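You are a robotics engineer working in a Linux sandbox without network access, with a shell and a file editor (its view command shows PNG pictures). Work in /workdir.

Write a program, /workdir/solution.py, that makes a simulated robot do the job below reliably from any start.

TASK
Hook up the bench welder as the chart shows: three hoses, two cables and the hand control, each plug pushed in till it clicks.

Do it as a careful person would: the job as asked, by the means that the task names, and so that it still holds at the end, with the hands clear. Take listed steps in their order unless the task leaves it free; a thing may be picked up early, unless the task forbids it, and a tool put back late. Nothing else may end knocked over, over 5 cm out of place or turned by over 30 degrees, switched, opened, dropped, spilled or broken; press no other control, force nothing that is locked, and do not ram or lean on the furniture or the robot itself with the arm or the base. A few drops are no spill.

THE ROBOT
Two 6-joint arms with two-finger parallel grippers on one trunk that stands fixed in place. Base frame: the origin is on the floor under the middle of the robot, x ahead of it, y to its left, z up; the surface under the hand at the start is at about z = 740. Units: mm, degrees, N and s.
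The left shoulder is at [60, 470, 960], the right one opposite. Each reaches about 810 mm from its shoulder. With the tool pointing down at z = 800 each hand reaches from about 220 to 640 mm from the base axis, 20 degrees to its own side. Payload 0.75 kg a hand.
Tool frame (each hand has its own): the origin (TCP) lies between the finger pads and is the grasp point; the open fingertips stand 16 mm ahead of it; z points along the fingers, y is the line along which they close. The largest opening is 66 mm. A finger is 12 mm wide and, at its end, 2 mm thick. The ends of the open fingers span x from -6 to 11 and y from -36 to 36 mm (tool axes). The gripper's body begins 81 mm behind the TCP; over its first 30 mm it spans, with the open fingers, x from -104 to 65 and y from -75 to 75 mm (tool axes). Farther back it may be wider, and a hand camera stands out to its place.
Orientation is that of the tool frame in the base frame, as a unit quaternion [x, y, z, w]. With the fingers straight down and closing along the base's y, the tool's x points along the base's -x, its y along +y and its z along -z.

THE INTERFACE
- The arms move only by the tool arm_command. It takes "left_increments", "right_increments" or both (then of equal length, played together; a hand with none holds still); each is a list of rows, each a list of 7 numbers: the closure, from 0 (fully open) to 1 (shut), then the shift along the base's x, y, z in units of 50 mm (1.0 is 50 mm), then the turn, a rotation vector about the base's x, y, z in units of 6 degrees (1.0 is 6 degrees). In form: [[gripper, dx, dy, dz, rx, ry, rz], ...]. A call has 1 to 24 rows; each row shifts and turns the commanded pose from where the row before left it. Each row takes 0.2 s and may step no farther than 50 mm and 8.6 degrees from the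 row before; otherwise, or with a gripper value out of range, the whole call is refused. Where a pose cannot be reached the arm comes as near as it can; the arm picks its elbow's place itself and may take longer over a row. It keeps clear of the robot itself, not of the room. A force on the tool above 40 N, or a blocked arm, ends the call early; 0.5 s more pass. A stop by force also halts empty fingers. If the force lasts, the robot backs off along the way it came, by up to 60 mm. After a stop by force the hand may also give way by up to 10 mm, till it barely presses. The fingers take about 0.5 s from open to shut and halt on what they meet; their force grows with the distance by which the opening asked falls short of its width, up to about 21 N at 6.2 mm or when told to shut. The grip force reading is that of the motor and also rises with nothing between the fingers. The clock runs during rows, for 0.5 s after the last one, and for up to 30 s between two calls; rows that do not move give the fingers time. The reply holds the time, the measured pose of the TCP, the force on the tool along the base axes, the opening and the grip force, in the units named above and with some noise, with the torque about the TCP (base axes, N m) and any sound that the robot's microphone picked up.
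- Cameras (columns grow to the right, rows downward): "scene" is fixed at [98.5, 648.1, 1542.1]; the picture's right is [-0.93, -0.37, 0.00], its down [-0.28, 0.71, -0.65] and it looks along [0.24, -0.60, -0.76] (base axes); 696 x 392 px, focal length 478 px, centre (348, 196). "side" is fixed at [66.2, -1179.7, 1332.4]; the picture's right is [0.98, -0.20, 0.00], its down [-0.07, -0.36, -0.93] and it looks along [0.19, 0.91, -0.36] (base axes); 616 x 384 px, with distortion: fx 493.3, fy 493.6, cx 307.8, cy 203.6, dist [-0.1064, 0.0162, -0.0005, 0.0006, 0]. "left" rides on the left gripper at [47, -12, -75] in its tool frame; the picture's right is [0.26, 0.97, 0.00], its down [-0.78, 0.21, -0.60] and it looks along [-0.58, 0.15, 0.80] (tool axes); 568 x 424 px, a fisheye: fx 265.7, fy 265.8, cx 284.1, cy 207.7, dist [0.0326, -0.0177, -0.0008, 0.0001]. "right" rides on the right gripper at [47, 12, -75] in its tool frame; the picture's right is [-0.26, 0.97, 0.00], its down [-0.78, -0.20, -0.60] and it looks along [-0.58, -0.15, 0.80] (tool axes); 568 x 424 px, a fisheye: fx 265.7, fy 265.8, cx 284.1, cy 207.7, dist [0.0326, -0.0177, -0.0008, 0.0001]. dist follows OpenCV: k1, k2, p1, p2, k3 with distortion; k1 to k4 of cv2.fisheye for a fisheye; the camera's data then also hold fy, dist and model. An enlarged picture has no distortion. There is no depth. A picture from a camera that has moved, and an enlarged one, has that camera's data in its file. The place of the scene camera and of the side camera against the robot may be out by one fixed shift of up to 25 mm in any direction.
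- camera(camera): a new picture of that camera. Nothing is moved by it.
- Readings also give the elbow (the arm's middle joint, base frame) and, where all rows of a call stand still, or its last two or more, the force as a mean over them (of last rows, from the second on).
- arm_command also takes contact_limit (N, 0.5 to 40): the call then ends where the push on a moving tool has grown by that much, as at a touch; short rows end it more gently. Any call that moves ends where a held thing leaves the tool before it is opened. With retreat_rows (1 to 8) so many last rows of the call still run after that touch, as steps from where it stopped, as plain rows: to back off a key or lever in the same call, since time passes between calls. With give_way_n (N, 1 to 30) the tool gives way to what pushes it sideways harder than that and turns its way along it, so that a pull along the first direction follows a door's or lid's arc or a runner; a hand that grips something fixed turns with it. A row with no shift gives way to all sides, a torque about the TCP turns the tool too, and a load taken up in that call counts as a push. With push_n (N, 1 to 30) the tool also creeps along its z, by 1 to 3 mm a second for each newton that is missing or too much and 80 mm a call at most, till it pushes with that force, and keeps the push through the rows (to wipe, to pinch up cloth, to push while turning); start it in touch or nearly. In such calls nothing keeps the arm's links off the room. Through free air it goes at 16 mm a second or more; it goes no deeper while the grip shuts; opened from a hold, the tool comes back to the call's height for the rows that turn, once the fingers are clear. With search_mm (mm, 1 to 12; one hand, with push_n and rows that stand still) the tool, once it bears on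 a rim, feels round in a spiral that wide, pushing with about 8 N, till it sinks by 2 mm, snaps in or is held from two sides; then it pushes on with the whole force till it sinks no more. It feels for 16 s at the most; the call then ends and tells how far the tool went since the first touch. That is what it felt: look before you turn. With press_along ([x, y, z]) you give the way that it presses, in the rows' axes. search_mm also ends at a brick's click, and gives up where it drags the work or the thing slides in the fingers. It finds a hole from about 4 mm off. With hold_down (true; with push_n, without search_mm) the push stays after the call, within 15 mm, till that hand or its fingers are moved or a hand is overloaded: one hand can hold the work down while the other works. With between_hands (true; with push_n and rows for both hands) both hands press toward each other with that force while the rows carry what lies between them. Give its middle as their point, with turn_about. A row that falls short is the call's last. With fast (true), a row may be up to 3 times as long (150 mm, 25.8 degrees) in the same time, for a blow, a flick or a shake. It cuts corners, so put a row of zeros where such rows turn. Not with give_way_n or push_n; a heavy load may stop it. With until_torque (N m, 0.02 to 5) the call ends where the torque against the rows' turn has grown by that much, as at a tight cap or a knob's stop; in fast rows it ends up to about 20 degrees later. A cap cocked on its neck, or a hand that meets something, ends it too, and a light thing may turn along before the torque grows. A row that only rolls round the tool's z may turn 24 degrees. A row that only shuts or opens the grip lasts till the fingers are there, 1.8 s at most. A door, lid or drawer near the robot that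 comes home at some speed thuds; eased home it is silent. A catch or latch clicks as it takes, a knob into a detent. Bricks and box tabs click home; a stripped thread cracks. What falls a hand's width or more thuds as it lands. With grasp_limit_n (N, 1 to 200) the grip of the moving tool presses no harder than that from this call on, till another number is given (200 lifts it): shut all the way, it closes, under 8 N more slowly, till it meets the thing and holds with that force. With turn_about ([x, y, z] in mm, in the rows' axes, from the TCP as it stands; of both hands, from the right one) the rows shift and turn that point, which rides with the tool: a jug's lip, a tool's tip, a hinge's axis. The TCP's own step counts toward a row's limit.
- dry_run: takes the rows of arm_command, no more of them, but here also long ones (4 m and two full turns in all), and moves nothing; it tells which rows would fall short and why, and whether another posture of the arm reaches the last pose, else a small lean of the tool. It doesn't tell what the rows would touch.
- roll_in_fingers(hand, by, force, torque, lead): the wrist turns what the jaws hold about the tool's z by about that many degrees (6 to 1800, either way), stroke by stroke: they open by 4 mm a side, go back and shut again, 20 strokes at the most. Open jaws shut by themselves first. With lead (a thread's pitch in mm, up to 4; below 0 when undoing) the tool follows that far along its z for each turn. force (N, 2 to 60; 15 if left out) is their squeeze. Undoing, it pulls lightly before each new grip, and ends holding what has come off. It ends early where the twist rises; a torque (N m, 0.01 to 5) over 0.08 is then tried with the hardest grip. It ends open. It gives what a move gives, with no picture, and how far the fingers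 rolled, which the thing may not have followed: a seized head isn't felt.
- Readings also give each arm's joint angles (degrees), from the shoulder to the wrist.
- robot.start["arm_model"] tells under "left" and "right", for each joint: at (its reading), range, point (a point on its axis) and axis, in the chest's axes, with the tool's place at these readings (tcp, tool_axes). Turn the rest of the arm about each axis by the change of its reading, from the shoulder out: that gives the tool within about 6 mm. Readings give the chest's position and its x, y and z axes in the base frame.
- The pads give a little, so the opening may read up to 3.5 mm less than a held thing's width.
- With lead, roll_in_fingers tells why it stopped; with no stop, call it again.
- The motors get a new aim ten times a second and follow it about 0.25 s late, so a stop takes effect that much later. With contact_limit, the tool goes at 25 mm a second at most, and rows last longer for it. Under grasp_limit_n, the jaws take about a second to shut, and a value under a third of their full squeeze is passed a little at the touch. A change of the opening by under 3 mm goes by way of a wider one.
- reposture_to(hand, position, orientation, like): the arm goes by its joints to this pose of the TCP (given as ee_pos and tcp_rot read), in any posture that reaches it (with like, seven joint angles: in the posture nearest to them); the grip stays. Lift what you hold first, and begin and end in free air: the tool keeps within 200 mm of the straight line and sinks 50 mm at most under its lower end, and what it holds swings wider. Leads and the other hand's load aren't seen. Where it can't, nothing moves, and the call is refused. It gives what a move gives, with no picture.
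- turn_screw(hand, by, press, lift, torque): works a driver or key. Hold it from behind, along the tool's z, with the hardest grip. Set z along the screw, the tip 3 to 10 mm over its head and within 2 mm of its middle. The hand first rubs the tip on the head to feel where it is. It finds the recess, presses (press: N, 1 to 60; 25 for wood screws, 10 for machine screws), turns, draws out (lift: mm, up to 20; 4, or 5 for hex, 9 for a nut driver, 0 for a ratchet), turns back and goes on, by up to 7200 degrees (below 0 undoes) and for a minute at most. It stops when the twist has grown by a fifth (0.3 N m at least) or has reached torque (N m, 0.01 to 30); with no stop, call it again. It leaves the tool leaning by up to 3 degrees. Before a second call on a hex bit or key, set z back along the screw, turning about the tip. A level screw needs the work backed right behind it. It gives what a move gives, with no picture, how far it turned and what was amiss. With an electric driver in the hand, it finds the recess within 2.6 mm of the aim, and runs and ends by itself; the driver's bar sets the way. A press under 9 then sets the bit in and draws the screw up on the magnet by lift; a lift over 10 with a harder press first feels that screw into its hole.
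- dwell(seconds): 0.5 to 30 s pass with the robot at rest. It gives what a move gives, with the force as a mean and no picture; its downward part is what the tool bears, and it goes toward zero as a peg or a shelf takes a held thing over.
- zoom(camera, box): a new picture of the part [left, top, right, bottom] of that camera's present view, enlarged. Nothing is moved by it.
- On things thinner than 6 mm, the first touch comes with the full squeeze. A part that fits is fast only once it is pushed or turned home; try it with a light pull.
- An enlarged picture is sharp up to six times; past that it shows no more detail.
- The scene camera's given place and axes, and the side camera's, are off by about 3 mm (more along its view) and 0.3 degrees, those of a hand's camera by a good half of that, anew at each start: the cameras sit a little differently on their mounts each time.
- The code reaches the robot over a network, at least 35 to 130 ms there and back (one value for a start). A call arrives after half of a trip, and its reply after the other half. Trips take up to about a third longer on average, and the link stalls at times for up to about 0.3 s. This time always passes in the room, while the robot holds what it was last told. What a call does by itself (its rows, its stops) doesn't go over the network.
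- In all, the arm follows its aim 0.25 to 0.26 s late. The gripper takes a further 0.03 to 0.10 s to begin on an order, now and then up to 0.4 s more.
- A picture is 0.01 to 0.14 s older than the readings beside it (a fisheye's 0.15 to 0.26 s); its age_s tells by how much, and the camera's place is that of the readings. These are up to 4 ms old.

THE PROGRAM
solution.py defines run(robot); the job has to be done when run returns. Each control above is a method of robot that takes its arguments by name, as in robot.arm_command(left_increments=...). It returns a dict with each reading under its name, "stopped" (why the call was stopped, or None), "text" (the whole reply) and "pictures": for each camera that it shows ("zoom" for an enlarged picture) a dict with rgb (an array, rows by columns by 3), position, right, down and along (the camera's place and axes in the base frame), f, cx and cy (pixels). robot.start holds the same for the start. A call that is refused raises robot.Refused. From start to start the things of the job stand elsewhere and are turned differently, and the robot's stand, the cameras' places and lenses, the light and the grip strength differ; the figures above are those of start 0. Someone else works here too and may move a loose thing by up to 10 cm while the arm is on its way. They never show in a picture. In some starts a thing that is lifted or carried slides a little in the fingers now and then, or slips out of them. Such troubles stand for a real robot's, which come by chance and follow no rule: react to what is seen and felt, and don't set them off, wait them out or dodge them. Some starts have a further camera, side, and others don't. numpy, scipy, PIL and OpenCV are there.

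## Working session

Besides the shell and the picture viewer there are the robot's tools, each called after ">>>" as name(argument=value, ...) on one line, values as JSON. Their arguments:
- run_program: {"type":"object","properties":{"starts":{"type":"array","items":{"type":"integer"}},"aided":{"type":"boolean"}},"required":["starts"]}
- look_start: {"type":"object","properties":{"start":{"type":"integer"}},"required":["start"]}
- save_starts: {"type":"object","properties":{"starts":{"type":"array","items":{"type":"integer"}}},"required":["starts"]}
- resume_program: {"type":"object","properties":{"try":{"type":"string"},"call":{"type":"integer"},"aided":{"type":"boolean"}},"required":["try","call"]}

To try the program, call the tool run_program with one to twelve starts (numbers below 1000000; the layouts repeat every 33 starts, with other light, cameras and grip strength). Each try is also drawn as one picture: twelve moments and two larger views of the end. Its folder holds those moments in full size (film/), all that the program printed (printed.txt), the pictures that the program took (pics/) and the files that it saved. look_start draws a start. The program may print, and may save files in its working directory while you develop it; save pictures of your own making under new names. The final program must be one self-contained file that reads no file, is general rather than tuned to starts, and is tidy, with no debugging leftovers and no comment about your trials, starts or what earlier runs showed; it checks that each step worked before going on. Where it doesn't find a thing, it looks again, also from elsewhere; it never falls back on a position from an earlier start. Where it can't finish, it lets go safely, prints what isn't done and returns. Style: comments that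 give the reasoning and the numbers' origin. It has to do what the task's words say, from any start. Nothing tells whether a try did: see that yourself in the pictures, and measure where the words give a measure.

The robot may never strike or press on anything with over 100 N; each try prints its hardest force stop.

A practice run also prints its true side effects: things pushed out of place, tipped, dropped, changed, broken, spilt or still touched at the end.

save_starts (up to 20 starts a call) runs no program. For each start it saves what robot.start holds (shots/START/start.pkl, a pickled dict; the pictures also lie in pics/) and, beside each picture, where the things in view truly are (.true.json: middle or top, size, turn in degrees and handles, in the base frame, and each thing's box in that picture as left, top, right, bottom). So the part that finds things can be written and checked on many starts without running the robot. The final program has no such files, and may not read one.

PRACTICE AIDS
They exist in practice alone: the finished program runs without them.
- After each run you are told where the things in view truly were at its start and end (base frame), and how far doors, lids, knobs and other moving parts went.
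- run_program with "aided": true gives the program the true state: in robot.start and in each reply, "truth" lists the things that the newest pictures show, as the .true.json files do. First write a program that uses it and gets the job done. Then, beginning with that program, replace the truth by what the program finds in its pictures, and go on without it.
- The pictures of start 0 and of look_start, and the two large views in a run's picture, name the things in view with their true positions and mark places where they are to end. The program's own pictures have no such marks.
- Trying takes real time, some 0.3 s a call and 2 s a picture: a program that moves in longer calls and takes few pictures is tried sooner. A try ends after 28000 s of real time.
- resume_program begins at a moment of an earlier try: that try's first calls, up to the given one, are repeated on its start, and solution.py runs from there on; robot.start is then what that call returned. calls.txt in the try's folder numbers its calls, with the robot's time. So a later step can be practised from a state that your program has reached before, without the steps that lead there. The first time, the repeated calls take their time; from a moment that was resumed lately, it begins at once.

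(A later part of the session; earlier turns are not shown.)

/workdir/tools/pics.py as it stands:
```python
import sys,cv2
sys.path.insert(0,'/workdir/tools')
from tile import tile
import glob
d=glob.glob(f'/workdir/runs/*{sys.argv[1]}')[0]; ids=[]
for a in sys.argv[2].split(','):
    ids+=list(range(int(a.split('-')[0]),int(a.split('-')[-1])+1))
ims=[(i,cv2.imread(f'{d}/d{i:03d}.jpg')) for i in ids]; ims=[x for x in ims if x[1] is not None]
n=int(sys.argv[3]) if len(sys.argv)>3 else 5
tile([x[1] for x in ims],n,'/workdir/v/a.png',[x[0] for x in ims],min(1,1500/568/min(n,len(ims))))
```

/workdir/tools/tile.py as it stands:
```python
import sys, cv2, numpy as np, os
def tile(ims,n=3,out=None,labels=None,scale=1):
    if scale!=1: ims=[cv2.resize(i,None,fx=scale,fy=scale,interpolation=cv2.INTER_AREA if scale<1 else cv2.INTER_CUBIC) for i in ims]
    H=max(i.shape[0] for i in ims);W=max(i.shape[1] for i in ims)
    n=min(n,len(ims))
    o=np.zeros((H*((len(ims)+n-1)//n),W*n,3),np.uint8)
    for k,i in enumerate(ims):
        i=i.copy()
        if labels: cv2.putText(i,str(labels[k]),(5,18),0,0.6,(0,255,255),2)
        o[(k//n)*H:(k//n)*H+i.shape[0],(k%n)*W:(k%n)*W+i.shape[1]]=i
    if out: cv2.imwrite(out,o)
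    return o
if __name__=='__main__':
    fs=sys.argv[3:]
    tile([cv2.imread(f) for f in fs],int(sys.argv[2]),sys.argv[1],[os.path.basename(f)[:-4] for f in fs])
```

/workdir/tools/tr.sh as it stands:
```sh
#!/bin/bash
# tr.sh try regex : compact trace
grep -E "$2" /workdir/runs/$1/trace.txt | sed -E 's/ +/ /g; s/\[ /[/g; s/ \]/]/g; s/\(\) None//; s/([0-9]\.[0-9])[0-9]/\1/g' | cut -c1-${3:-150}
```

>>> run_program(starts=[121,111,113,102,105,112,115,118,119,123,125,117])

```text
start 121: the program ran to its end; ended at 963 s after 525 calls; force stops 8, the hardest at 50 N; side effects: none; picture: runs/035_start121/film.png
truly, at the start (base frame, mm): blue hose middle [311.0, 319.0, 748.0]; blue plug middle [378.0, 394.0, 748.0], turned -81.0 degrees; blue plug middle [402.0, 279.0, 749.0], turned -74.0 degrees; red hose middle [325.0, 331.0, 746.0]; red plug middle [425.0, 463.0, 748.0], turned -90.0 degrees; red plug middle [459.0, 214.0, 748.0], turned -85.0 degrees; green hose middle [371.0, -19.0, 744.0]; green plug middle [431.0, 55.0, 747.0], turned -75.0 degrees; green plug middle [460.0, -54.0, 747.0], turned -75.0 degrees; black cable middle [259.0, 80.0, 744.0]; black plug middle [407.0, 152.0, 751.0], turned -108.0 degrees; black plug middle [334.0, -67.0, 751.0], turned -108.0 degrees; yellow cable middle [315.0, -331.0, 745.0]; yellow plug middle [348.0, -229.0, 751.0], turned -58.0 degrees; yellow plug middle [421.0, -346.0, 751.0], turned -58.0 degrees; grey lead middle [326.0, -138.0, 745.0]
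truly, at the end (base frame, mm): blue hose middle [416.0, 324.0, 788.0]; blue plug middle [484.0, 387.0, 795.0], turned -90.0 degrees; blue plug middle [507.0, 265.0, 795.0], turned -90.0 degrees; red hose middle [410.0, 350.0, 774.0]; red plug middle [506.0, 530.0, 748.0], turned -63.0 degrees; red plug middle [507.0, 205.0, 795.0], turned -90.0 degrees; green hose middle [435.0, 31.0, 791.0]; green plug middle [508.0, 85.0, 795.0], turned -90.0 degrees; green plug middle [517.0, -22.0, 795.0], turned -92.0 degrees; black cable middle [389.0, 34.0, 779.0]; black plug middle [503.0, 145.0, 795.0], turned -90.0 degrees; black plug middle [511.0, -80.0, 795.0], turned -92.0 degrees; yellow cable middle [423.0, -265.0, 789.0]; yellow plug middle [505.0, -196.0, 795.0], turned -93.0 degrees; yellow plug middle [503.0, -340.0, 795.0], turned -90.0 degrees; grey lead middle [386.0, -157.0, 769.0]
Not done: the red plug is not in the water cooler's RETURN socket: the arm was stopped.

start 111: the program ran to its end; ended at 680 s after 400 calls; force stops 0; side effects: none; picture: runs/035_start111/film.png
truly, at the start (base frame, mm): blue hose middle [290.0, 357.0, 748.0]; blue plug middle [365.0, 423.0, 748.0], turned -87.0 degrees; blue plug middle [376.0, 313.0, 749.0], turned -77.0 degrees; red hose middle [300.0, 369.0, 747.0]; red plug middle [403.0, 497.0, 748.0], turned -92.0 degrees; red plug middle [428.0, 247.0, 748.0], turned -86.0 degrees; green hose middle [338.0, 68.0, 744.0]; green plug middle [403.0, 139.0, 747.0], turned -79.0 degrees; green plug middle [424.0, 28.0, 747.0], turned -79.0 degrees; black cable middle [243.0, 85.0, 744.0]; black plug middle [369.0, 191.0, 751.0], turned -94.0 degrees; black plug middle [351.0, -40.0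, 751.0], turned -94.0 degrees; yellow cable middle [258.0, -258.0, 746.0]; yellow plug middle [293.0, -186.0, 751.0], turned -68.0 degrees; yellow plug middle [346.0, -312.0, 751.0], turned -67.0 degrees; grey lead middle [257.0, -111.0, 745.0]
truly, at the end (base frame, mm): blue hose middle [372.0, 380.0, 788.0]; blue plug middle [445.0, 448.0, 795.0], turned -90.0 degrees; blue plug middle [458.0, 315.0, 795.0], turned -90.0 degrees; red hose middle [352.0, 381.0, 788.0]; red plug middle [446.0, 510.0, 795.0], turned -91.0 degrees; red plug middle [457.0, 255.0, 795.0], turned -89.0 degrees; green hose middle [381.0, 79.0, 791.0]; green plug middle [458.0, 135.0, 795.0], turned -90.0 degrees; green plug middle [459.0, 22.0, 795.0], turned -90.0 degrees; black cable middle [337.0, 80.0, 778.0]; black plug middle [453.0, 195.0, 795.0], turned -90.0 degrees; black plug middle [453.0, -36.0, 795.0], turned -90.0 degrees; yellow cable middle [392.0, -206.0, 789.0]; yellow plug middle [453.0, -152.0, 795.0], turned -90.0 degrees; yellow plug middle [453.0, -290.0, 795.0], turned -90.0 degrees; grey lead middle [335.0, -124.0, 768.0]
All eleven plugs have clicked and are still in.

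start 113: the program ran to its end; ended at 651 s after 390 calls; force stops 0; side effects: none; picture: runs/035_start113/film.png
truly, at the start (base frame, mm): blue hose middle [345.0, 208.0, 746.0]; blue plug middle [431.0, 267.0, 748.0], turned -93.0 degrees; blue plug middle [419.0, 141.0, 748.0], turned -91.0 degrees; red hose middle [358.0, 208.0, 744.0]; red plug middle [471.0, 339.0, 748.0], turned -85.0 degrees; red plug middle [484.0, 89.0, 748.0], turned -89.0 degrees; green hose middle [285.0, -37.0, 747.0]; green plug middle [376.0, -7.0, 748.0], turned -108.0 degrees; green plug middle [342.0, -113.0, 747.0], turned -107.0 degrees; black cable middle [330.0, -72.0, 747.0]; black plug middle [455.0, 34.0, 751.0], turned -95.0 degrees; black plug middle [438.0, -197.0, 751.0], turned -95.0 degrees; yellow cable middle [339.0, -355.0, 745.0]; yellow plug middle [441.0, -322.0, 751.0], turned -112.0 degrees; yellow plug middle [389.0, -450.0, 751.0], turned -112.0 degrees; grey lead middle [319.0, -266.0, 745.0]
truly, at the end (base frame, mm): blue hose middle [428.0, 230.0, 790.0]; blue plug middle [507.0, 295.0, 795.0], turned -90.0 degrees; blue plug middle [507.0, 165.0, 795.0], turned -90.0 degrees; red hose middle [391.0, 231.0, 773.0]; red plug middle [508.0, 357.0, 795.0], turned -90.0 degrees; red plug middle [507.0, 105.0, 795.0], turned -90.0 degrees; green hose middle [431.0, -66.0, 789.0]; green plug middle [508.0, -15.0, 795.0], turned -90.0 degrees; green plug middle [508.0, -128.0, 795.0], turned -91.0 degrees; black cable middle [399.0, -95.0, 791.0]; black plug middle [503.0, 44.0, 795.0], turned -89.0 degrees; black plug middle [503.0, -186.0, 795.0], turned -89.0 degrees; yellow cable middle [421.0, -370.0, 788.0]; yellow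 plug middle [503.0, -302.0, 795.0], turned -90.0 degrees; yellow plug middle [502.0, -440.0, 795.0], turned -90.0 degrees; grey lead middle [384.0, -275.0, 769.0]
All eleven plugs have clicked and are still in.

start 102: the program ran to its end; ended at 658 s after 396 calls; force stops 0; side effects: none; picture: runs/035_start102/film.png
truly, at the start (base frame, mm): blue hose middle [385.0, 199.0, 750.0]; blue plug middle [457.0, 270.0, 748.0], turned -84.0 degrees; blue plug middle [472.0, 141.0, 748.0], turned -84.0 degrees; red hose middle [245.0, 298.0, 744.0]; red plug middle [365.0, 422.0, 748.0], turned -91.0 degrees; red plug middle [361.0, 170.0, 748.0], turned -91.0 degrees; green hose middle [326.0, 19.0, 744.0]; green plug middle [411.0, 63.0, 747.0], turned -99.0 degrees; green plug middle [394.0, -49.0, 747.0], turned -99.0 degrees; black cable middle [272.0, -8.0, 744.0]; black plug middle [363.0, 128.0, 751.0], turned -78.0 degrees; black plug middle [410.0, -98.0, 751.0], turned -78.0 degrees; yellow cable middle [345.0, -260.0, 745.0]; yellow plug middle [425.0, -189.0, 751.0], turned -88.0 degrees; yellow plug middle [429.0, -327.0, 751.0], turned -88.0 degrees; grey lead middle [321.0, -151.0, 745.0]
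truly, at the end (base frame, mm): blue hose middle [452.0, 329.0, 795.0]; blue plug middle [555.0, 385.0, 795.0], turned -76.0 degrees; blue plug middle [507.0, 265.0, 795.0], turned -90.0 degrees; red hose middle [405.0, 320.0, 770.0]; red plug middle [539.0, 445.0, 795.0], turned -75.0 degrees; red plug middle [507.0, 205.0, 795.0], turned -90.0 degrees; green hose middle [428.0, 31.0, 790.0]; green plug middle [508.0, 85.0, 795.0], turned -90.0 degrees; green plug middle [501.0, -33.0, 795.0], turned -97.0 degrees; black cable middle [380.0, 35.0, 778.0]; black plug middle [503.0, 145.0, 795.0], turned -90.0 degrees; black plug middle [489.0, -90.0, 795.0], turned -97.0 degrees; yellow cable middle [407.0, -271.0, 788.0]; yellow plug middle [474.0, -205.0, 795.0], turned -97.0 degrees; yellow plug middle [502.0, -340.0, 795.0], turned -90.0 degrees; grey lead middle [362.0, -161.0, 768.0]
All eleven plugs have clicked and are still in.

start 105: the program ran to its end; ended at 964 s after 535 calls; force stops 0; side effects: none; picture: runs/035_start105/film.png
truly, at the start (base frame, mm): blue hose middle [281.0, 292.0, 744.0]; blue plug middle [338.0, 378.0, 748.0], turned -73.0 degrees; blue plug middle [377.0, 254.0, 748.0], turned -73.0 degrees; red hose middle [280.0, 326.0, 744.0]; red plug middle [386.0, 462.0, 748.0], turned -85.0 degrees; red plug middle [409.0, 211.0, 748.0], turned -85.0 degrees; green hose middle [338.0, 72.0, 744.0]; green plug middle [428.0, 104.0, 747.0], turned -106.0 degrees; green plug middle [397.0, -4.0, 747.0], turned -106.0 degrees; black cable middle [337.0, 56.0, 744.0]; black plug middle [457.0, 168.0, 751.0], turned -91.0 degrees; black plug middle [452.0, -63.0, 751.0], turned -91.0 degrees; yellow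 cable middle [300.0, -202.0, 747.0]; yellow plug middle [361.0, -112.0, 751.0], turned -88.0 degrees; yellow plug middle [366.0, -250.0, 751.0], turned -88.0 degrees; grey lead middle [329.0, -161.0, 745.0]
truly, at the end (base frame, mm): blue hose middle [469.0, 324.0, 791.0]; blue plug middle [583.0, 371.0, 795.0], turned -71.0 degrees; blue plug middle [507.0, 265.0, 795.0], turned -90.0 degrees; red hose middle [417.0, 314.0, 768.0]; red plug middle [562.0, 430.0, 795.0], turned -70.0 degrees; red plug middle [507.0, 205.0, 795.0], turned -90.0 degrees; green hose middle [433.0, 28.0, 791.0]; green plug middle [508.0, 85.0, 795.0], turned -90.0 degrees; green plug middle [513.0, -31.0, 795.0], turned -96.0 degrees; black cable middle [386.0, 34.0, 778.0]; black plug middle [503.0, 145.0, 795.0], turned -90.0 degrees; black plug middle [502.0, -88.0, 795.0], turned -96.0 degrees; yellow cable middle [432.0, -286.0, 789.0]; yellow plug middle [489.0, -203.0, 795.0], turned -96.0 degrees; yellow plug middle [503.0, -340.0, 795.0], turned -90.0 degrees; grey lead middle [376.0, -167.0, 768.0]
All eleven plugs have clicked and are still in.

start 112: the program ran to its end; ended at 691 s after 404 calls; force stops 0; side effects: none; picture: runs/035_start112/film.png
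truly, at the start (base frame, mm): blue hose middle [389.0, 258.0, 744.0]; blue plug middle [442.0, 346.0, 748.0], turned -70.0 degrees; blue plug middle [486.0, 224.0, 748.0], turned -70.0 degrees; red hose middle [379.0, 250.0, 744.0]; red plug middle [454.0, 406.0, 748.0], turned -72.0 degrees; red plug middle [530.0, 165.0, 748.0], turned -72.0 degrees; green hose middle [425.0, 79.0, 744.0]; green plug middle [516.0, 107.0, 747.0], turned -109.0 degrees; green plug middle [479.0, 0.0, 747.0], turned -109.0 degrees; black cable middle [333.0, -59.0, 745.0]; black plug middle [431.0, 74.0, 751.0], turned -81.0 degrees; black plug middle [468.0, -154.0, 751.0], turned -81.0 degrees; yellow cable middle [393.0, -351.0, 745.0]; yellow plug middle [468.0, -274.0, 751.0], turned -85.0 degrees; yellow plug middle [481.0, -412.0, 751.0], turned -85.0 degrees; grey lead middle [337.0, -238.0, 745.0]
truly, at the end (base frame, mm): blue hose middle [478.0, 276.0, 791.0]; blue plug middle [560.0, 348.0, 795.0], turned -78.0 degrees; blue plug middle [557.0, 215.0, 795.0], turned -90.0 degrees; red hose middle [435.0, 273.0, 770.0]; red plug middle [546.0, 409.0, 795.0], turned -77.0 degrees; red plug middle [556.0, 155.0, 794.0], turned -90.0 degrees; green hose middle [477.0, -19.0, 790.0]; green plug middle [558.0, 35.0, 795.0], turned -90.0 degrees; green plug middle [550.0, -83.0, 795.0], turned -96.0 degrees; black cable middle [429.0, -15.0, 777.0]; black plug middle [553.0, 95.0, 795.0], turned -90.0 degrees; black plug middle [538.0, -140.0, 794.0], turned -96.0 degrees; yellow cable middle [459.0, -322.0, 788.0]; yellow plug middle [525.0, -255.0, 795.0], turned -96.0 degrees; yellow plug middle [553.0, -390.0, 795.0], turned -90.0 degrees; grey lead middle [416.0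, -228.0, 768.0]
All eleven plugs have clicked and are still in.

start 115: the program ran to its end; ended at 646 s after 380 calls; force stops 0; side effects: none; picture: runs/035_start115/film.png
truly, at the start (base frame, mm): blue hose middle [291.0, 257.0, 744.0]; blue plug middle [352.0, 340.0, 748.0], turned -75.0 degrees; blue plug middle [385.0, 214.0, 748.0], turned -75.0 degrees; red hose middle [266.0, 290.0, 744.0]; red plug middle [382.0, 418.0, 748.0], turned -89.0 degrees; red plug middle [387.0, 166.0, 748.0], turned -89.0 degrees; green hose middle [373.0, 66.0, 754.0]; green plug middle [459.0, 105.0, 747.0], turned -102.0 degrees; green plug middle [435.0, -6.0, 747.0], turned -102.0 degrees; black cable middle [265.0, -26.0, 744.0]; black plug middle [374.0, 98.0, 751.0], turned -86.0 degrees; black plug middle [391.0, -133.0, 751.0], turned -86.0 degrees; yellow cable middle [323.0, -303.0, 745.0]; yellow plug middle [429.0, -287.0, 751.0], turned -122.0 degrees; yellow plug middle [357.0, -404.0, 751.0], turned -122.0 degrees; grey lead middle [292.0, -203.0, 745.0]
truly, at the end (base frame, mm): blue hose middle [417.0, 272.0, 790.0]; blue plug middle [487.0, 347.0, 795.0], turned -78.0 degrees; blue plug middle [507.0, 215.0, 795.0], turned -89.0 degrees; red hose middle [376.0, 269.0, 770.0]; red plug middle [475.0, 408.0, 795.0], turned -78.0 degrees; red plug middle [507.0, 155.0, 795.0], turned -90.0 degrees; green hose middle [441.0, -23.0, 800.0]; green plug middle [508.0, 35.0, 795.0], turned -90.0 degrees; green plug middle [526.0, -82.0, 795.0], turned -98.0 degrees; black cable middle [391.0, -15.0, 777.0]; black plug middle [503.0, 95.0, 795.0], turned -90.0 degrees; black plug middle [513.0, -138.0, 795.0], turned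 -99.0 degrees; yellow cable middle [418.0, -317.0, 789.0]; yellow plug middle [494.0, -253.0, 795.0], turned -99.0 degrees; yellow plug middle [503.0, -390.0, 795.0], turned -90.0 degrees; grey lead middle [384.0, -215.0, 768.0]
All eleven plugs have clicked and are still in.

start 118: the program ran to its end; ended at 664 s after 404 calls; force stops 0; side effects: none; picture: runs/035_start118/film.png
truly, at the start (base frame, mm): blue hose middle [390.0, 130.0, 744.0]; blue plug middle [473.0, 193.0, 748.0], turned -90.0 degrees; blue plug middle [467.0, 65.0, 748.0], turned -90.0 degrees; red hose middle [332.0, 221.0, 745.0]; red plug middle [409.0, 371.0, 748.0], turned -74.0 degrees; red plug middle [483.0, 141.0, 748.0], turned -72.0 degrees; green hose middle [326.0, -73.0, 744.0]; green plug middle [405.0, -18.0, 747.0], turned -91.0 degrees; green plug middle [403.0, -131.0, 747.0], turned -91.0 degrees; black cable middle [272.0, -90.0, 744.0]; black plug middle [357.0, 51.0, 751.0], turned -76.0 degrees; black plug middle [414.0, -173.0, 751.0], turned -76.0 degrees; yellow cable middle [353.0, -357.0, 745.0]; yellow plug middle [441.0, -295.0, 751.0], turned -95.0 degrees; yellow plug middle [429.0, -433.0, 751.0], turned -95.0 degrees; grey lead middle [296.0, -264.0, 745.0]
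truly, at the end (base frame, mm): blue hose middle [434.0, 237.0, 791.0]; blue plug middle [517.0, 303.0, 795.0], turned -92.0 degrees; blue plug middle [507.0, 165.0, 795.0], turned -90.0 degrees; red hose middle [400.0, 239.0, 773.0]; red plug middle [519.0, 365.0, 795.0], turned -92.0 degrees; red plug middle [508.0, 105.0, 795.0], turned -90.0 degrees; green hose middle [420.0, -70.0, 791.0]; green plug middle [508.0, -15.0, 795.0], turned -90.0 degrees; green plug middle [484.0, -133.0, 795.0], turned -90.0 degrees; black cable middle [376.0, -69.0, 779.0]; black plug middle [503.0, 45.0, 795.0], turned -90.0 degrees; black plug middle [479.0, -191.0, 795.0], turned -90.0 degrees; yellow cable middle [409.0, -376.0, 788.0]; yellow plug middle [479.0, -307.0, 795.0], turned -90.0 degrees; yellow plug middle [503.0, -440.0, 795.0], turned -90.0 degrees; grey lead middle [360.0, -276.0, 768.0]
All eleven plugs have clicked and are still in.

start 119: the program ran to its end; ended at 661 s after 398 calls; force stops 0; side effects: none; picture: runs/035_start119/film.png
truly, at the start (base frame, mm): blue hose middle [371.0, 443.0, 744.0]; blue plug middle [450.0, 508.0, 748.0], turned -90.0 degrees; blue plug middle [450.0, 378.0, 748.0], turned -90.0 degrees; red hose middle [333.0, 420.0, 744.0]; red plug middle [441.0, 555.0, 748.0], turned -86.0 degrees; red plug middle [460.0, 303.0, 748.0], turned -86.0 degrees; green hose middle [376.0, 50.0, 750.0]; green plug middle [425.0, 136.0, 747.0], turned -68.0 degrees; green plug middle [467.0, 31.0, 747.0], turned -68.0 degrees; black cable middle [274.0, 149.0, 745.0]; black plug middle [402.0, 253.0, 751.0], turned -95.0 degrees; black plug middle [381.0, 23.0, 751.0], turned -95.0 degrees; yellow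 cable middle [289.0, -165.0, 746.0]; yellow plug middle [353.0, -90.0, 751.0], turned -96.0 degrees; yellow plug middle [339.0, -227.0, 751.0], turned -95.0 degrees; grey lead middle [316.0, -73.0, 745.0]
truly, at the end (base frame, mm): blue hose middle [425.0, 420.0, 791.0]; blue plug middle [506.0, 483.0, 795.0], turned -82.0 degrees; blue plug middle [507.0, 365.0, 795.0], turned -90.0 degrees; red hose middle [385.0, 417.0, 771.0]; red plug middle [498.0, 544.0, 795.0], turned -81.0 degrees; red plug middle [508.0, 305.0, 795.0], turned -90.0 degrees; green hose middle [432.0, 124.0, 797.0]; green plug middle [508.0, 185.0, 795.0], turned -90.0 degrees; green plug middle [509.0, 74.0, 795.0], turned -89.0 degrees; black cable middle [388.0, 130.0, 779.0]; black plug middle [503.0, 245.0, 795.0], turned -90.0 degrees; black plug middle [505.0, 15.0, 795.0], turned -89.0 degrees; yellow cable middle [449.0, -181.0, 789.0]; yellow plug middle [508.0, -100.0, 795.0], turned -90.0 degrees; yellow plug middle [503.0, -240.0, 795.0], turned -89.0 degrees; grey lead middle [388.0, -78.0, 768.0]
All eleven plugs have clicked and are still in.

start 123: the program ran to its end; ended at 688 s after 415 calls; force stops 0; side effects: none; picture: runs/035_start123/film.png
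truly, at the start (base frame, mm): blue hose middle [247.0, 230.0, 749.0]; blue plug middle [307.0, 304.0, 748.0], turned -79.0 degrees; blue plug middle [338.0, 213.0, 749.0], turned -58.0 degrees; red hose middle [263.0, 297.0, 744.0]; red plug middle [347.0, 450.0, 748.0], turned -73.0 degrees; red plug middle [408.0, 205.0, 748.0], turned -75.0 degrees; green hose middle [280.0, 88.0, 744.0]; green plug middle [368.0, 128.0, 747.0], turned -101.0 degrees; green plug middle [344.0, 18.0, 747.0], turned -102.0 degrees; black cable middle [288.0, -50.0, 746.0]; black plug middle [400.0, 78.0, 751.0], turned -81.0 degrees; black plug middle [410.0, -148.0, 751.0], turned -80.0 degrees; yellow cable middle [252.0, -315.0, 745.0]; yellow plug middle [310.0, -238.0, 751.0], turned -92.0 degrees; yellow plug middle [306.0, -376.0, 751.0], turned -91.0 degrees; grey lead middle [290.0, -214.0, 745.0]
truly, at the end (base frame, mm): blue hose middle [388.0, 275.0, 791.0]; blue plug middle [479.0, 342.0, 795.0], turned -76.0 degrees; blue plug middle [457.0, 215.0, 795.0], turned -90.0 degrees; red hose middle [343.0, 270.0, 769.0]; red plug middle [462.0, 402.0, 795.0], turned -75.0 degrees; red plug middle [457.0, 155.0, 795.0], turned -90.0 degrees; green hose middle [381.0, -21.0, 791.0]; green plug middle [458.0, 35.0, 795.0], turned -90.0 degrees; green plug middle [459.0, -78.0, 795.0], turned -90.0 degrees; black cable middle [337.0, -20.0, 778.0]; black plug middle [453.0, 95.0, 795.0], turned -90.0 degrees; black plug middle [453.0, -136.0, 794.0], turned -90.0 degrees; yellow cable middle [398.0, -330.0, 789.0]; yellow plug middle [453.0, -252.0, 795.0], turned -91.0 degrees; yellow plug middle [453.0, -390.0, 795.0], turned -90.0 degrees; grey lead middle [335.0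, -220.0, 769.0]
All eleven plugs have clicked and are still in.

start 125: the program ran to its end; ended at 681 s after 406 calls; force stops 0; side effects: none; picture: runs/035_start125/film.png
truly, at the start (base frame, mm): blue hose middle [378.0, 390.0, 744.0]; blue plug middle [427.0, 480.0, 748.0], turned -68.0 degrees; blue plug middle [476.0, 360.0, 748.0], turned -68.0 degrees; red hose middle [319.0, 485.0, 744.0]; red plug middle [478.0, 550.0, 748.0], turned -115.0 degrees; red plug middle [373.0, 321.0, 748.0], turned -115.0 degrees; green hose middle [364.0, 166.0, 744.0]; green plug middle [452.0, 205.0, 747.0], turned -102.0 degrees; green plug middle [428.0, 94.0, 747.0], turned -102.0 degrees; black cable middle [352.0, 126.0, 744.0]; black plug middle [463.0, 247.0, 751.0], turned -87.0 degrees; black plug middle [476.0, 17.0, 751.0], turned -87.0 degrees; yellow cable middle [346.0, -151.0, 745.0]; yellow plug middle [407.0, -65.0, 751.0], turned -88.0 degrees; yellow plug middle [412.0, -203.0, 751.0], turned -88.0 degrees; grey lead middle [380.0, -56.0, 745.0]
truly, at the end (base frame, mm): blue hose middle [467.0, 420.0, 790.0]; blue plug middle [538.0, 484.0, 795.0], turned -87.0 degrees; blue plug middle [557.0, 365.0, 795.0], turned -90.0 degrees; red hose middle [429.0, 421.0, 772.0]; red plug middle [535.0, 546.0, 795.0], turned -87.0 degrees; red plug middle [557.0, 305.0, 795.0], turned -90.0 degrees; green hose middle [483.0, 127.0, 790.0]; green plug middle [558.0, 185.0, 795.0], turned -90.0 degrees; green plug middle [563.0, 71.0, 795.0], turned -89.0 degrees; black cable middle [441.0, 128.0, 778.0]; black plug middle [553.0, 245.0, 795.0], turned -90.0 degrees; black plug middle [560.0, 13.0, 795.0], turned -89.0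 degrees; yellow cable middle [491.0, -186.0, 788.0]; yellow plug middle [561.0, -103.0, 795.0], turned -90.0 degrees; yellow plug middle [552.0, -240.0, 795.0], turned -90.0 degrees; grey lead middle [440.0, -73.0, 768.0]
All eleven plugs have clicked and are still in.

start 117: the program ran to its end; ended at 663 s after 407 calls; force stops 0; side effects: none; picture: runs/035_start117/film.png
truly, at the start (base frame, mm): blue hose middle [364.0, 356.0, 744.0]; blue plug middle [467.0, 363.0, 748.0], turned -126.0 degrees; blue plug middle [391.0, 257.0, 748.0], turned -126.0 degrees; red hose middle [310.0, 298.0, 744.0]; red plug middle [364.0, 462.0, 748.0], turned -65.0 degrees; red plug middle [470.0, 234.0, 748.0], turned -65.0 degrees; green hose middle [313.0, 43.0, 744.0]; green plug middle [396.0, 91.0, 747.0], turned -96.0 degrees; green plug middle [384.0, -21.0, 747.0], turned -96.0 degrees; black cable middle [286.0, 37.0, 744.0]; black plug middle [413.0, 142.0, 751.0], turned -95.0 degrees; black plug middle [393.0, -88.0, 751.0], turned -95.0 degrees; yellow cable middle [288.0, -266.0, 745.0]; yellow plug middle [372.0, -224.0, 751.0], turned -97.0 degrees; yellow plug middle [355.0, -361.0, 751.0], turned -98.0 degrees; grey lead middle [268.0, -205.0, 745.0]
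truly, at the end (base frame, mm): blue hose middle [429.0, 330.0, 791.0]; blue plug middle [511.0, 396.0, 795.0], turned -87.0 degrees; blue plug middle [507.0, 265.0, 795.0], turned -90.0 degrees; red hose middle [392.0, 331.0, 772.0]; red plug middle [507.0, 458.0, 795.0], turned -87.0 degrees; red plug middle [507.0, 205.0, 795.0], turned -90.0 degrees; green hose middle [418.0, 35.0, 791.0]; green plug middle [508.0, 85.0, 795.0], turned -90.0 degrees; green plug middle [480.0, -29.0, 795.0], turned -94.0 degrees; black cable middle [371.0, 38.0, 778.0]; black plug middle [503.0, 145.0, 795.0], turned -90.0 degrees; black plug middle [471.0, -87.0, 795.0], turned -94.0 degrees; yellow cable middle [406.0, -260.0, 790.0]; yellow plug middle [464.0, -203.0, 795.0], turned -93.0 degrees; yellow plug middle [502.0, -340.0, 795.0], turned -90.0 degrees; grey lead middle [357.0, -187.0, 768.0]
All eleven plugs have clicked and are still in.
```

```bash
cd /workdir; tools/tr.sh 035_start121 '=====|SETBACK|OVER|OPEN|EVENT.*(pop|thud|stopped)|close|plan|lay down|touch|shut|neighbour' 130 | grep -v 'green\|black\|yellow\|grey' | head -120
```

```text
c29 p11 ===== blue SUPPLY try 0 [489.9 388.2 795.]
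c32 p12 neighbour [433.9 464.2 746.1] on top False covered False shadow False
c32 p12 plan 0.0 left 0
c34 p13 close blue [383.8 396.4 748.8] 9.9 -0.3 support 0.8
c38 p13 touch [0.0 -0.4 -0.6] [-4.1 1.2 8.9]
c40 p13 shut [0.0 -0.7 -0.6] [0.6 -1.0 1.8] 14.6 [21.1 0. -11.6]
c59 p16 ===== blue COLD try 0 [514.2 266.3 795.]
c61 p17 plan 0.0 left 0
c63 p18 close blue [438.7 248.3 748.7] -13.9 -9.8 support 0.7
c67 p18 touch [0.5 0.5 -0.9] [2.2 -0.1 3.7]
c69 p18 shut [1.0 0.0 -0.4] [2.6 -2.5 -0.1] 14.3 [21.2 -0. -13.0]
c89 p21 ===== red RETURN try 0 [489.1 450.2 795.]
c99 p26 SETBACK the plug was not found
c99 p26 ===== red HOT try 0 [514.6 206.3 795.]
c110 p31 plan 0.0 left 0
c112 p32 close red [498.3 172.9 749.6] 3.8 -0.1 support 0.7
c116 p32 touch [-0.1 -1.1 -1.0] [-3.6 3.5 4.7]
c118 p32 shut [-0.4 -1.5 -1.0] [0.0 0.8 -0.3] 14.2 [21.5 0. -11.0]
c137 p35 ===== red RETURN try 1 [489.1 450.2 795.]
c139 p36 inspect red RETURN [-7.4 -0.1 -1.1] 0.0 hole [-0.1 -1.1 1.4] empty True OPEN
c164 p47 plan 0.0 left 0
c166 p48 close red [478.8 483.1 749.3] -2.5 -15.6 support 0.8
c170 p48 touch [-0.0 -0.3 -0.4] [-4.6 -0.8 5.]
c172 p48 shut [1.1 -0.4 0.4] [1.5 0.0 -0.9] 13.9 [19.7 0. -17.5]
c175 p49 SETBACK the plug lies badly in the fingers
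c177 p49 lay down [478.8 483.1 749.3] [418.8 482.3 747.8] [76.0 81.9 86.6]
c182 p49 ===== red RETURN try 2 [489.1 450.2 795.]
c185 p50 inspect red RETURN [-8.8 -0.3 -0.8] 0.0 hole [-0.1 -0.7 1.5] empty True OPEN
c187 p51 plan 58.8 left -16
c188 p51 EVENT None stopped in row 18 (left hand): the force on the tool passed its limit at 40 N (the readings are from after the
c188 p51 SETBACK the arm was stopped
c191 p51 ===== red RETURN try 3 [489.1 450.2 795.]
c193 p52 inspect red RETURN [-7.8 0.1 -1.2] 0.0 hole [-0.2 -0.9 1.3] empty True OPEN
c195 p53 plan 64.3 left -16
c196 p53 EVENT None stopped in row 13 (left hand): the force on the tool passed its limit at 40 N (the readings are from after the
c196 p53 SETBACK the arm was stopped
c201 p54 neighbour [419.6 148.6 749.1] on top False covered False shadow False
c201 p54 plan 0.0 left 0
c207 p55 touch [0.8 -0.8 -0.4] [-4. 6.5 5.2]
c209 p55 shut [1.0 -0.6 -0.1] [-1.0 3. 0.4] 13.4 [19.6 0. -12.6]
c230 p59 neighbour [348.3 -73.0 745.9] on top False covered False shadow False
c230 p59 plan 6.5 right 0
c236 p60 touch [-1.1 0.7 1.0] [-8.2 -12.1 8.3]
c238 p60 shut [-1.3 0.5 1.0] [-2.3 -4.7 2.2] 13.4 [21.9 0. -13.7]
c262 p65 plan 5.0 left 0
c269 p66 touch [-0.5 -0.2 -0.0] [-5.3 5.5 6.9]
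c271 p66 shut [-1.2 -0.1 0.0] [1.8 -2.9 -0.6] 20.5 [24.6 0. -9.1]
c292 p70 plan 0.0 right 0
c298 p71 touch [0.3 -1.2 0.1] [-5.8 -14. 10.]
c300 p71 shut [0.5 -1.0 0.4] [0.6 2.0 -0.2] 20.1 [22.5 0. -9.7]
c321 p75 neighbour [458.1 -133.6 748.5] on top False covered False shadow False
c321 p75 plan 0.0 right 0
c327 p76 touch [1.4 0.0 0.4] [-3.8 -2.1 5.2]
c329 p76 shut [1.6 -0.1 0.5] [0.6 0.1 -0.5] 20.6 [22.1 0. -9.9]
c349 p80 plan 0.0 right 0
c355 p81 touch [0.1 0.5 -0.7] [-7.4 -3.5 8.7]
c357 p81 shut [0.7 1.2 -0.3] [0.3 0.7 -0.2] 20.1 [23.3 -0. -8.9]
c379 p86 plan 0.0 right 0
c385 p87 touch [-0.2 1.2 -0.3] [-6.9 -8.2 8.1]
c387 p87 shut [0.2 1.6 0.1] [0.2 -0.6 0.1] 16.3 [20.3 -0. -11.4]
c429 p101 inspect red RETURN [-8.5 -0.2 -0.8] 0.0 hole [-0.2 -0.7 1.3] empty True OPEN
c429 p101 ===== red RETURN try 4 [489.1 450.2 795.]
c431 p102 inspect red RETURN [-5.5 0.1 -1.8] 0.1 hole [-0.2 -0.9 1.4] empty True OPEN
c433 p103 plan inf left -32
c433 p103 SETBACK the plug lies out of reach
c433 p103 ===== red RETURN try 5 [489.1 450.2 795.]
c435 p104 inspect red RETURN [-5.6 -0.0 -1.9] 0.0 hole [-0.2 -0.9 1.3] empty True OPEN
c437 p105 plan 63.0 left -16
c438 p105 EVENT None stopped in row 19 (left hand): the force on the tool passed its limit at 40 N (the readings are from after th
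c438 p105 SETBACK the arm was stopped
c441 p105 ===== red RETURN try 6 [489.1 450.2 795.]
c443 p106 inspect red RETURN [-7.2 -0.3 -1.2] 0.1 hole [0. -0.8 1.4] empty True OPEN
c445 p107 plan 63.3 left -16
c446 p107 EVENT None stopped in row 13 (left hand): the force on the tool passed its limit at 40 N (the readings are from after th
c446 p107 SETBACK the arm was stopped
c473 p118 inspect red RETURN [-8.2 -0.2 -0.9] 0.1 hole [-0.1 -0.6 1.5] empty True OPEN
c473 p118 ===== red RETURN try 7 [489.1 450.2 795.]
c475 p119 inspect red RETURN [-7.7 -0.1 -1.] 0.1 hole [-0.0 -0.8 1.5] empty True OPEN
c477 p120 plan inf left -32
c477 p120 SETBACK the plug lies out of reach
c477 p120 ===== red RETURN try 8 [489.1 450.2 795.]
c479 p121 inspect red RETURN [-8.3 -0.2 -0.8] 0.1 hole [-0.0 -0.8 1.4] empty True OPEN
c481 p122 plan 62.2 left -16
c482 p122 EVENT None stopped in row 20 (left hand): the force on the tool passed its limit at 40 N (the readings are from after th
c482 p122 SETBACK the arm was stopped
c485 p122 ===== red RETURN try 9 [489.1 450.2 795.]
c487 p123 inspect red RETURN [-7.8 -0.1 -1.0] 0.1 hole [-0. -0.7 1.3] empty True OPEN
c489 p124 plan 62.8 left -16
c491 p125 close red [511.6 535.8 750.1] 27.0 -0.0 support 0.8
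c493 p125 EVENT None stopped in row 3 (left hand): the force on the tool passed its limit at 50 N (the readings are from after the
c493 p125 SETBACK the arm was stopped
c495 p125 EVENT None stopped in row 1 (left hand): the force on the tool passed its limit at 42 N (the readings are from after the
c495 p125 SETBACK in recovery the arm was stopped
c497 p125 EVENT None stopped in row 1 (left hand): the force on the tool passed its limit at 41 N (the readings are from after the
c497 p125 SETBACK in recovery the arm was stopped
c524 p136 inspect red RETURN [-5.0 0.1 -2.1] 0.1 hole [0.0 -0.5 1.3] empty True OPEN
```

View /workdir/runs/035_start121/film.png

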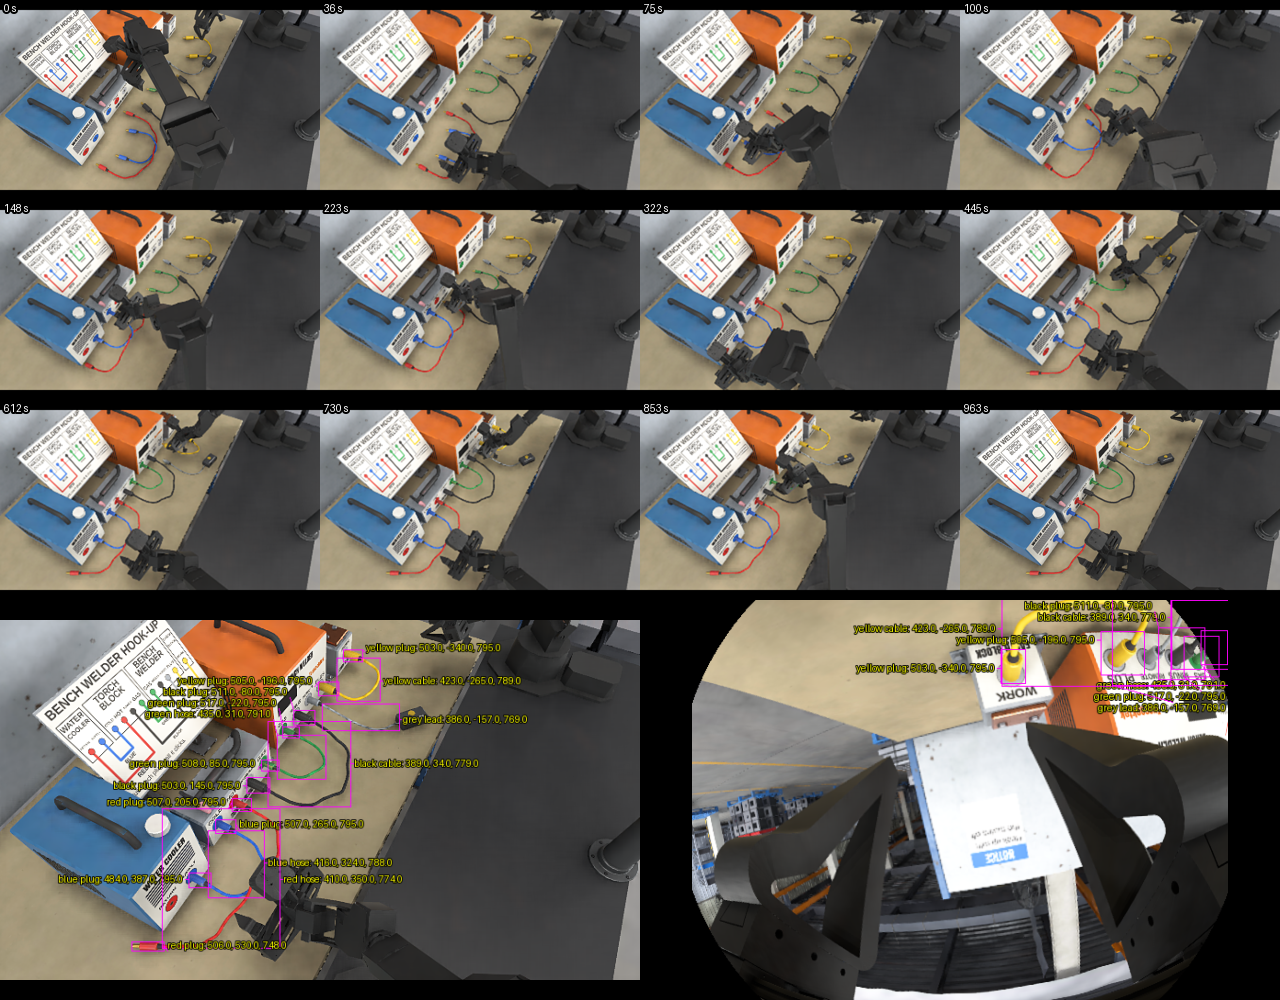

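```bash
cd /workdir; python3 tools/pics.py 035_start121 12,17,18,22-26,37,47,48,49,51,53,124,125 4; tools/tr.sh 035_start121 'plug red' 130 | head -50; cp runs/035_start121/film/11_*.png v/c.png
```

```text
c32 p12 plug red 0 [433.9 464.2 746.1] -0.0 0.4 score 1.3 support 0.6 merit 0.2 lead aslant
c61 p17 plug red 0 [481.6 480.2 748.4] -56.8 4.7 score 0.8 support 0.2 merit -0.3 lead aslant
c61 p17 plug red 0 [493.1 184.8 751.6] -15.5 7.7 score 0.7 support 0.5 merit -0.1 aslant
c91 p22 plug red 13 [485.8 483.4 743.8] 2.1 -13.3 score 0.7 support 0.5 merit -0.3 lead aslant
c93 p23 plug red 0 [502.2 173.1 745.9] 3.6 0.4 score 1.2 support 0.6 merit 0.2 lead aslant
c93 p23 plug red 26 [553.1 518.2 755.8] 43.8 -32.4 score 0.8 support 0.3 merit -0.4 aslant
c93 p23 plug red 26 [458.4 172.1 749.5] -172.9 -26.4 score 0.8 support 0.3 merit -0.4 aslant
c102 p27 plug red 0 [502.4 173.3 745.5] 3.6 0.9 score 1.5 support 0.5 merit 0.1 lead aslant
c106 p29 plug red 0 [508.1 174.0 742.8] 4.2 0.7 score 0.9 support 0.5 merit -0.0 lead aslant
c106 p29 plug red 13 [481.0 174. 758.6] 177.5 -5.1 score 0.8 support 0.4 merit -0.3 aslant
c106 p29 plug red 13 [479.7 486.3 746.2] 0.6 -16.7 score 0.8 support 0.4 merit -0.3 lead aslant
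c106 p29 plug red 26 [489.0 182.9 754.5] 12.1 -16.5 score 0.8 support 0.4 merit -0.4 lead aslant
c108 p30 plug red 0 [502.2 173.2 745.8] 3.6 0.6 score 1.2 support 0.5 merit 0.1 lead aslant
c108 p30 plug red 13 [499.7 173.3 747.4] 3.2 0.0 score 1.0 support 0.5 merit -0.0 lead aslant
c108 p30 plug red 26 [554.5 518.6 756.7] 42.0 -32.0 score 0.8 support 0.3 merit -0.3 aslant
c108 p30 plug red 26 [478.0 171.5 744.5] -3.0 -22.6 score 0.8 support 0.4 merit -0.3 lead aslant
c110 p31 plug red 13 [484.0 170.0 745.7] -14.7 -11.2 score 0.8 support 0.5 merit -0.3 lead aslant
c141 p37 plug red 13 [479.9 483.1 747.7] -3.1 -14.9 score 0.8 support 0.6 merit -0.1 lead aslant
c145 p39 plug red 13 [484.9 484.9 745.4] -4.0 -13.6 score 0.8 support 0.6 merit -0.1 lead aslant
c187 p51 plug red 0 [517.8 539.1 747.1] 28.1 2.2 score 1.1 support 0.6 merit 0.2 lead aslant
c195 p53 plug red 0 [513.3 536.9 747.9] 27.4 0.5 score 1.3 support 0.7 merit 0.3 lead aslant
c433 p103 plug red 0 [514.3 536.3 746.5] 27.5 0.9 score 1.3 support 0.7 merit 0.3 lead aslant
c437 p105 plug red 0 [515.8 537.2 748.2] 28.6 2.4 score 1.3 support 0.7 merit 0.3 lead aslant
c445 p107 plug red 0 [513.5 537.1 747.1] 27.6 0.6 score 1.3 support 0.7 merit 0.3 lead aslant
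c477 p120 plug red 0 [513.5 535.9 747.3] 27.2 0.6 score 1.2 support 0.7 merit 0.3 lead aslant
c481 p122 plug red 0 [516.0 537.3 747.8] 28.6 2.0 score 1.3 support 0.6 merit 0.2 lead aslant
c489 p124 plug red 0 [513.6 537.1 747.4] 27.6 0.5 score 1.3 support 0.7 merit 0.3 lead aslant
```

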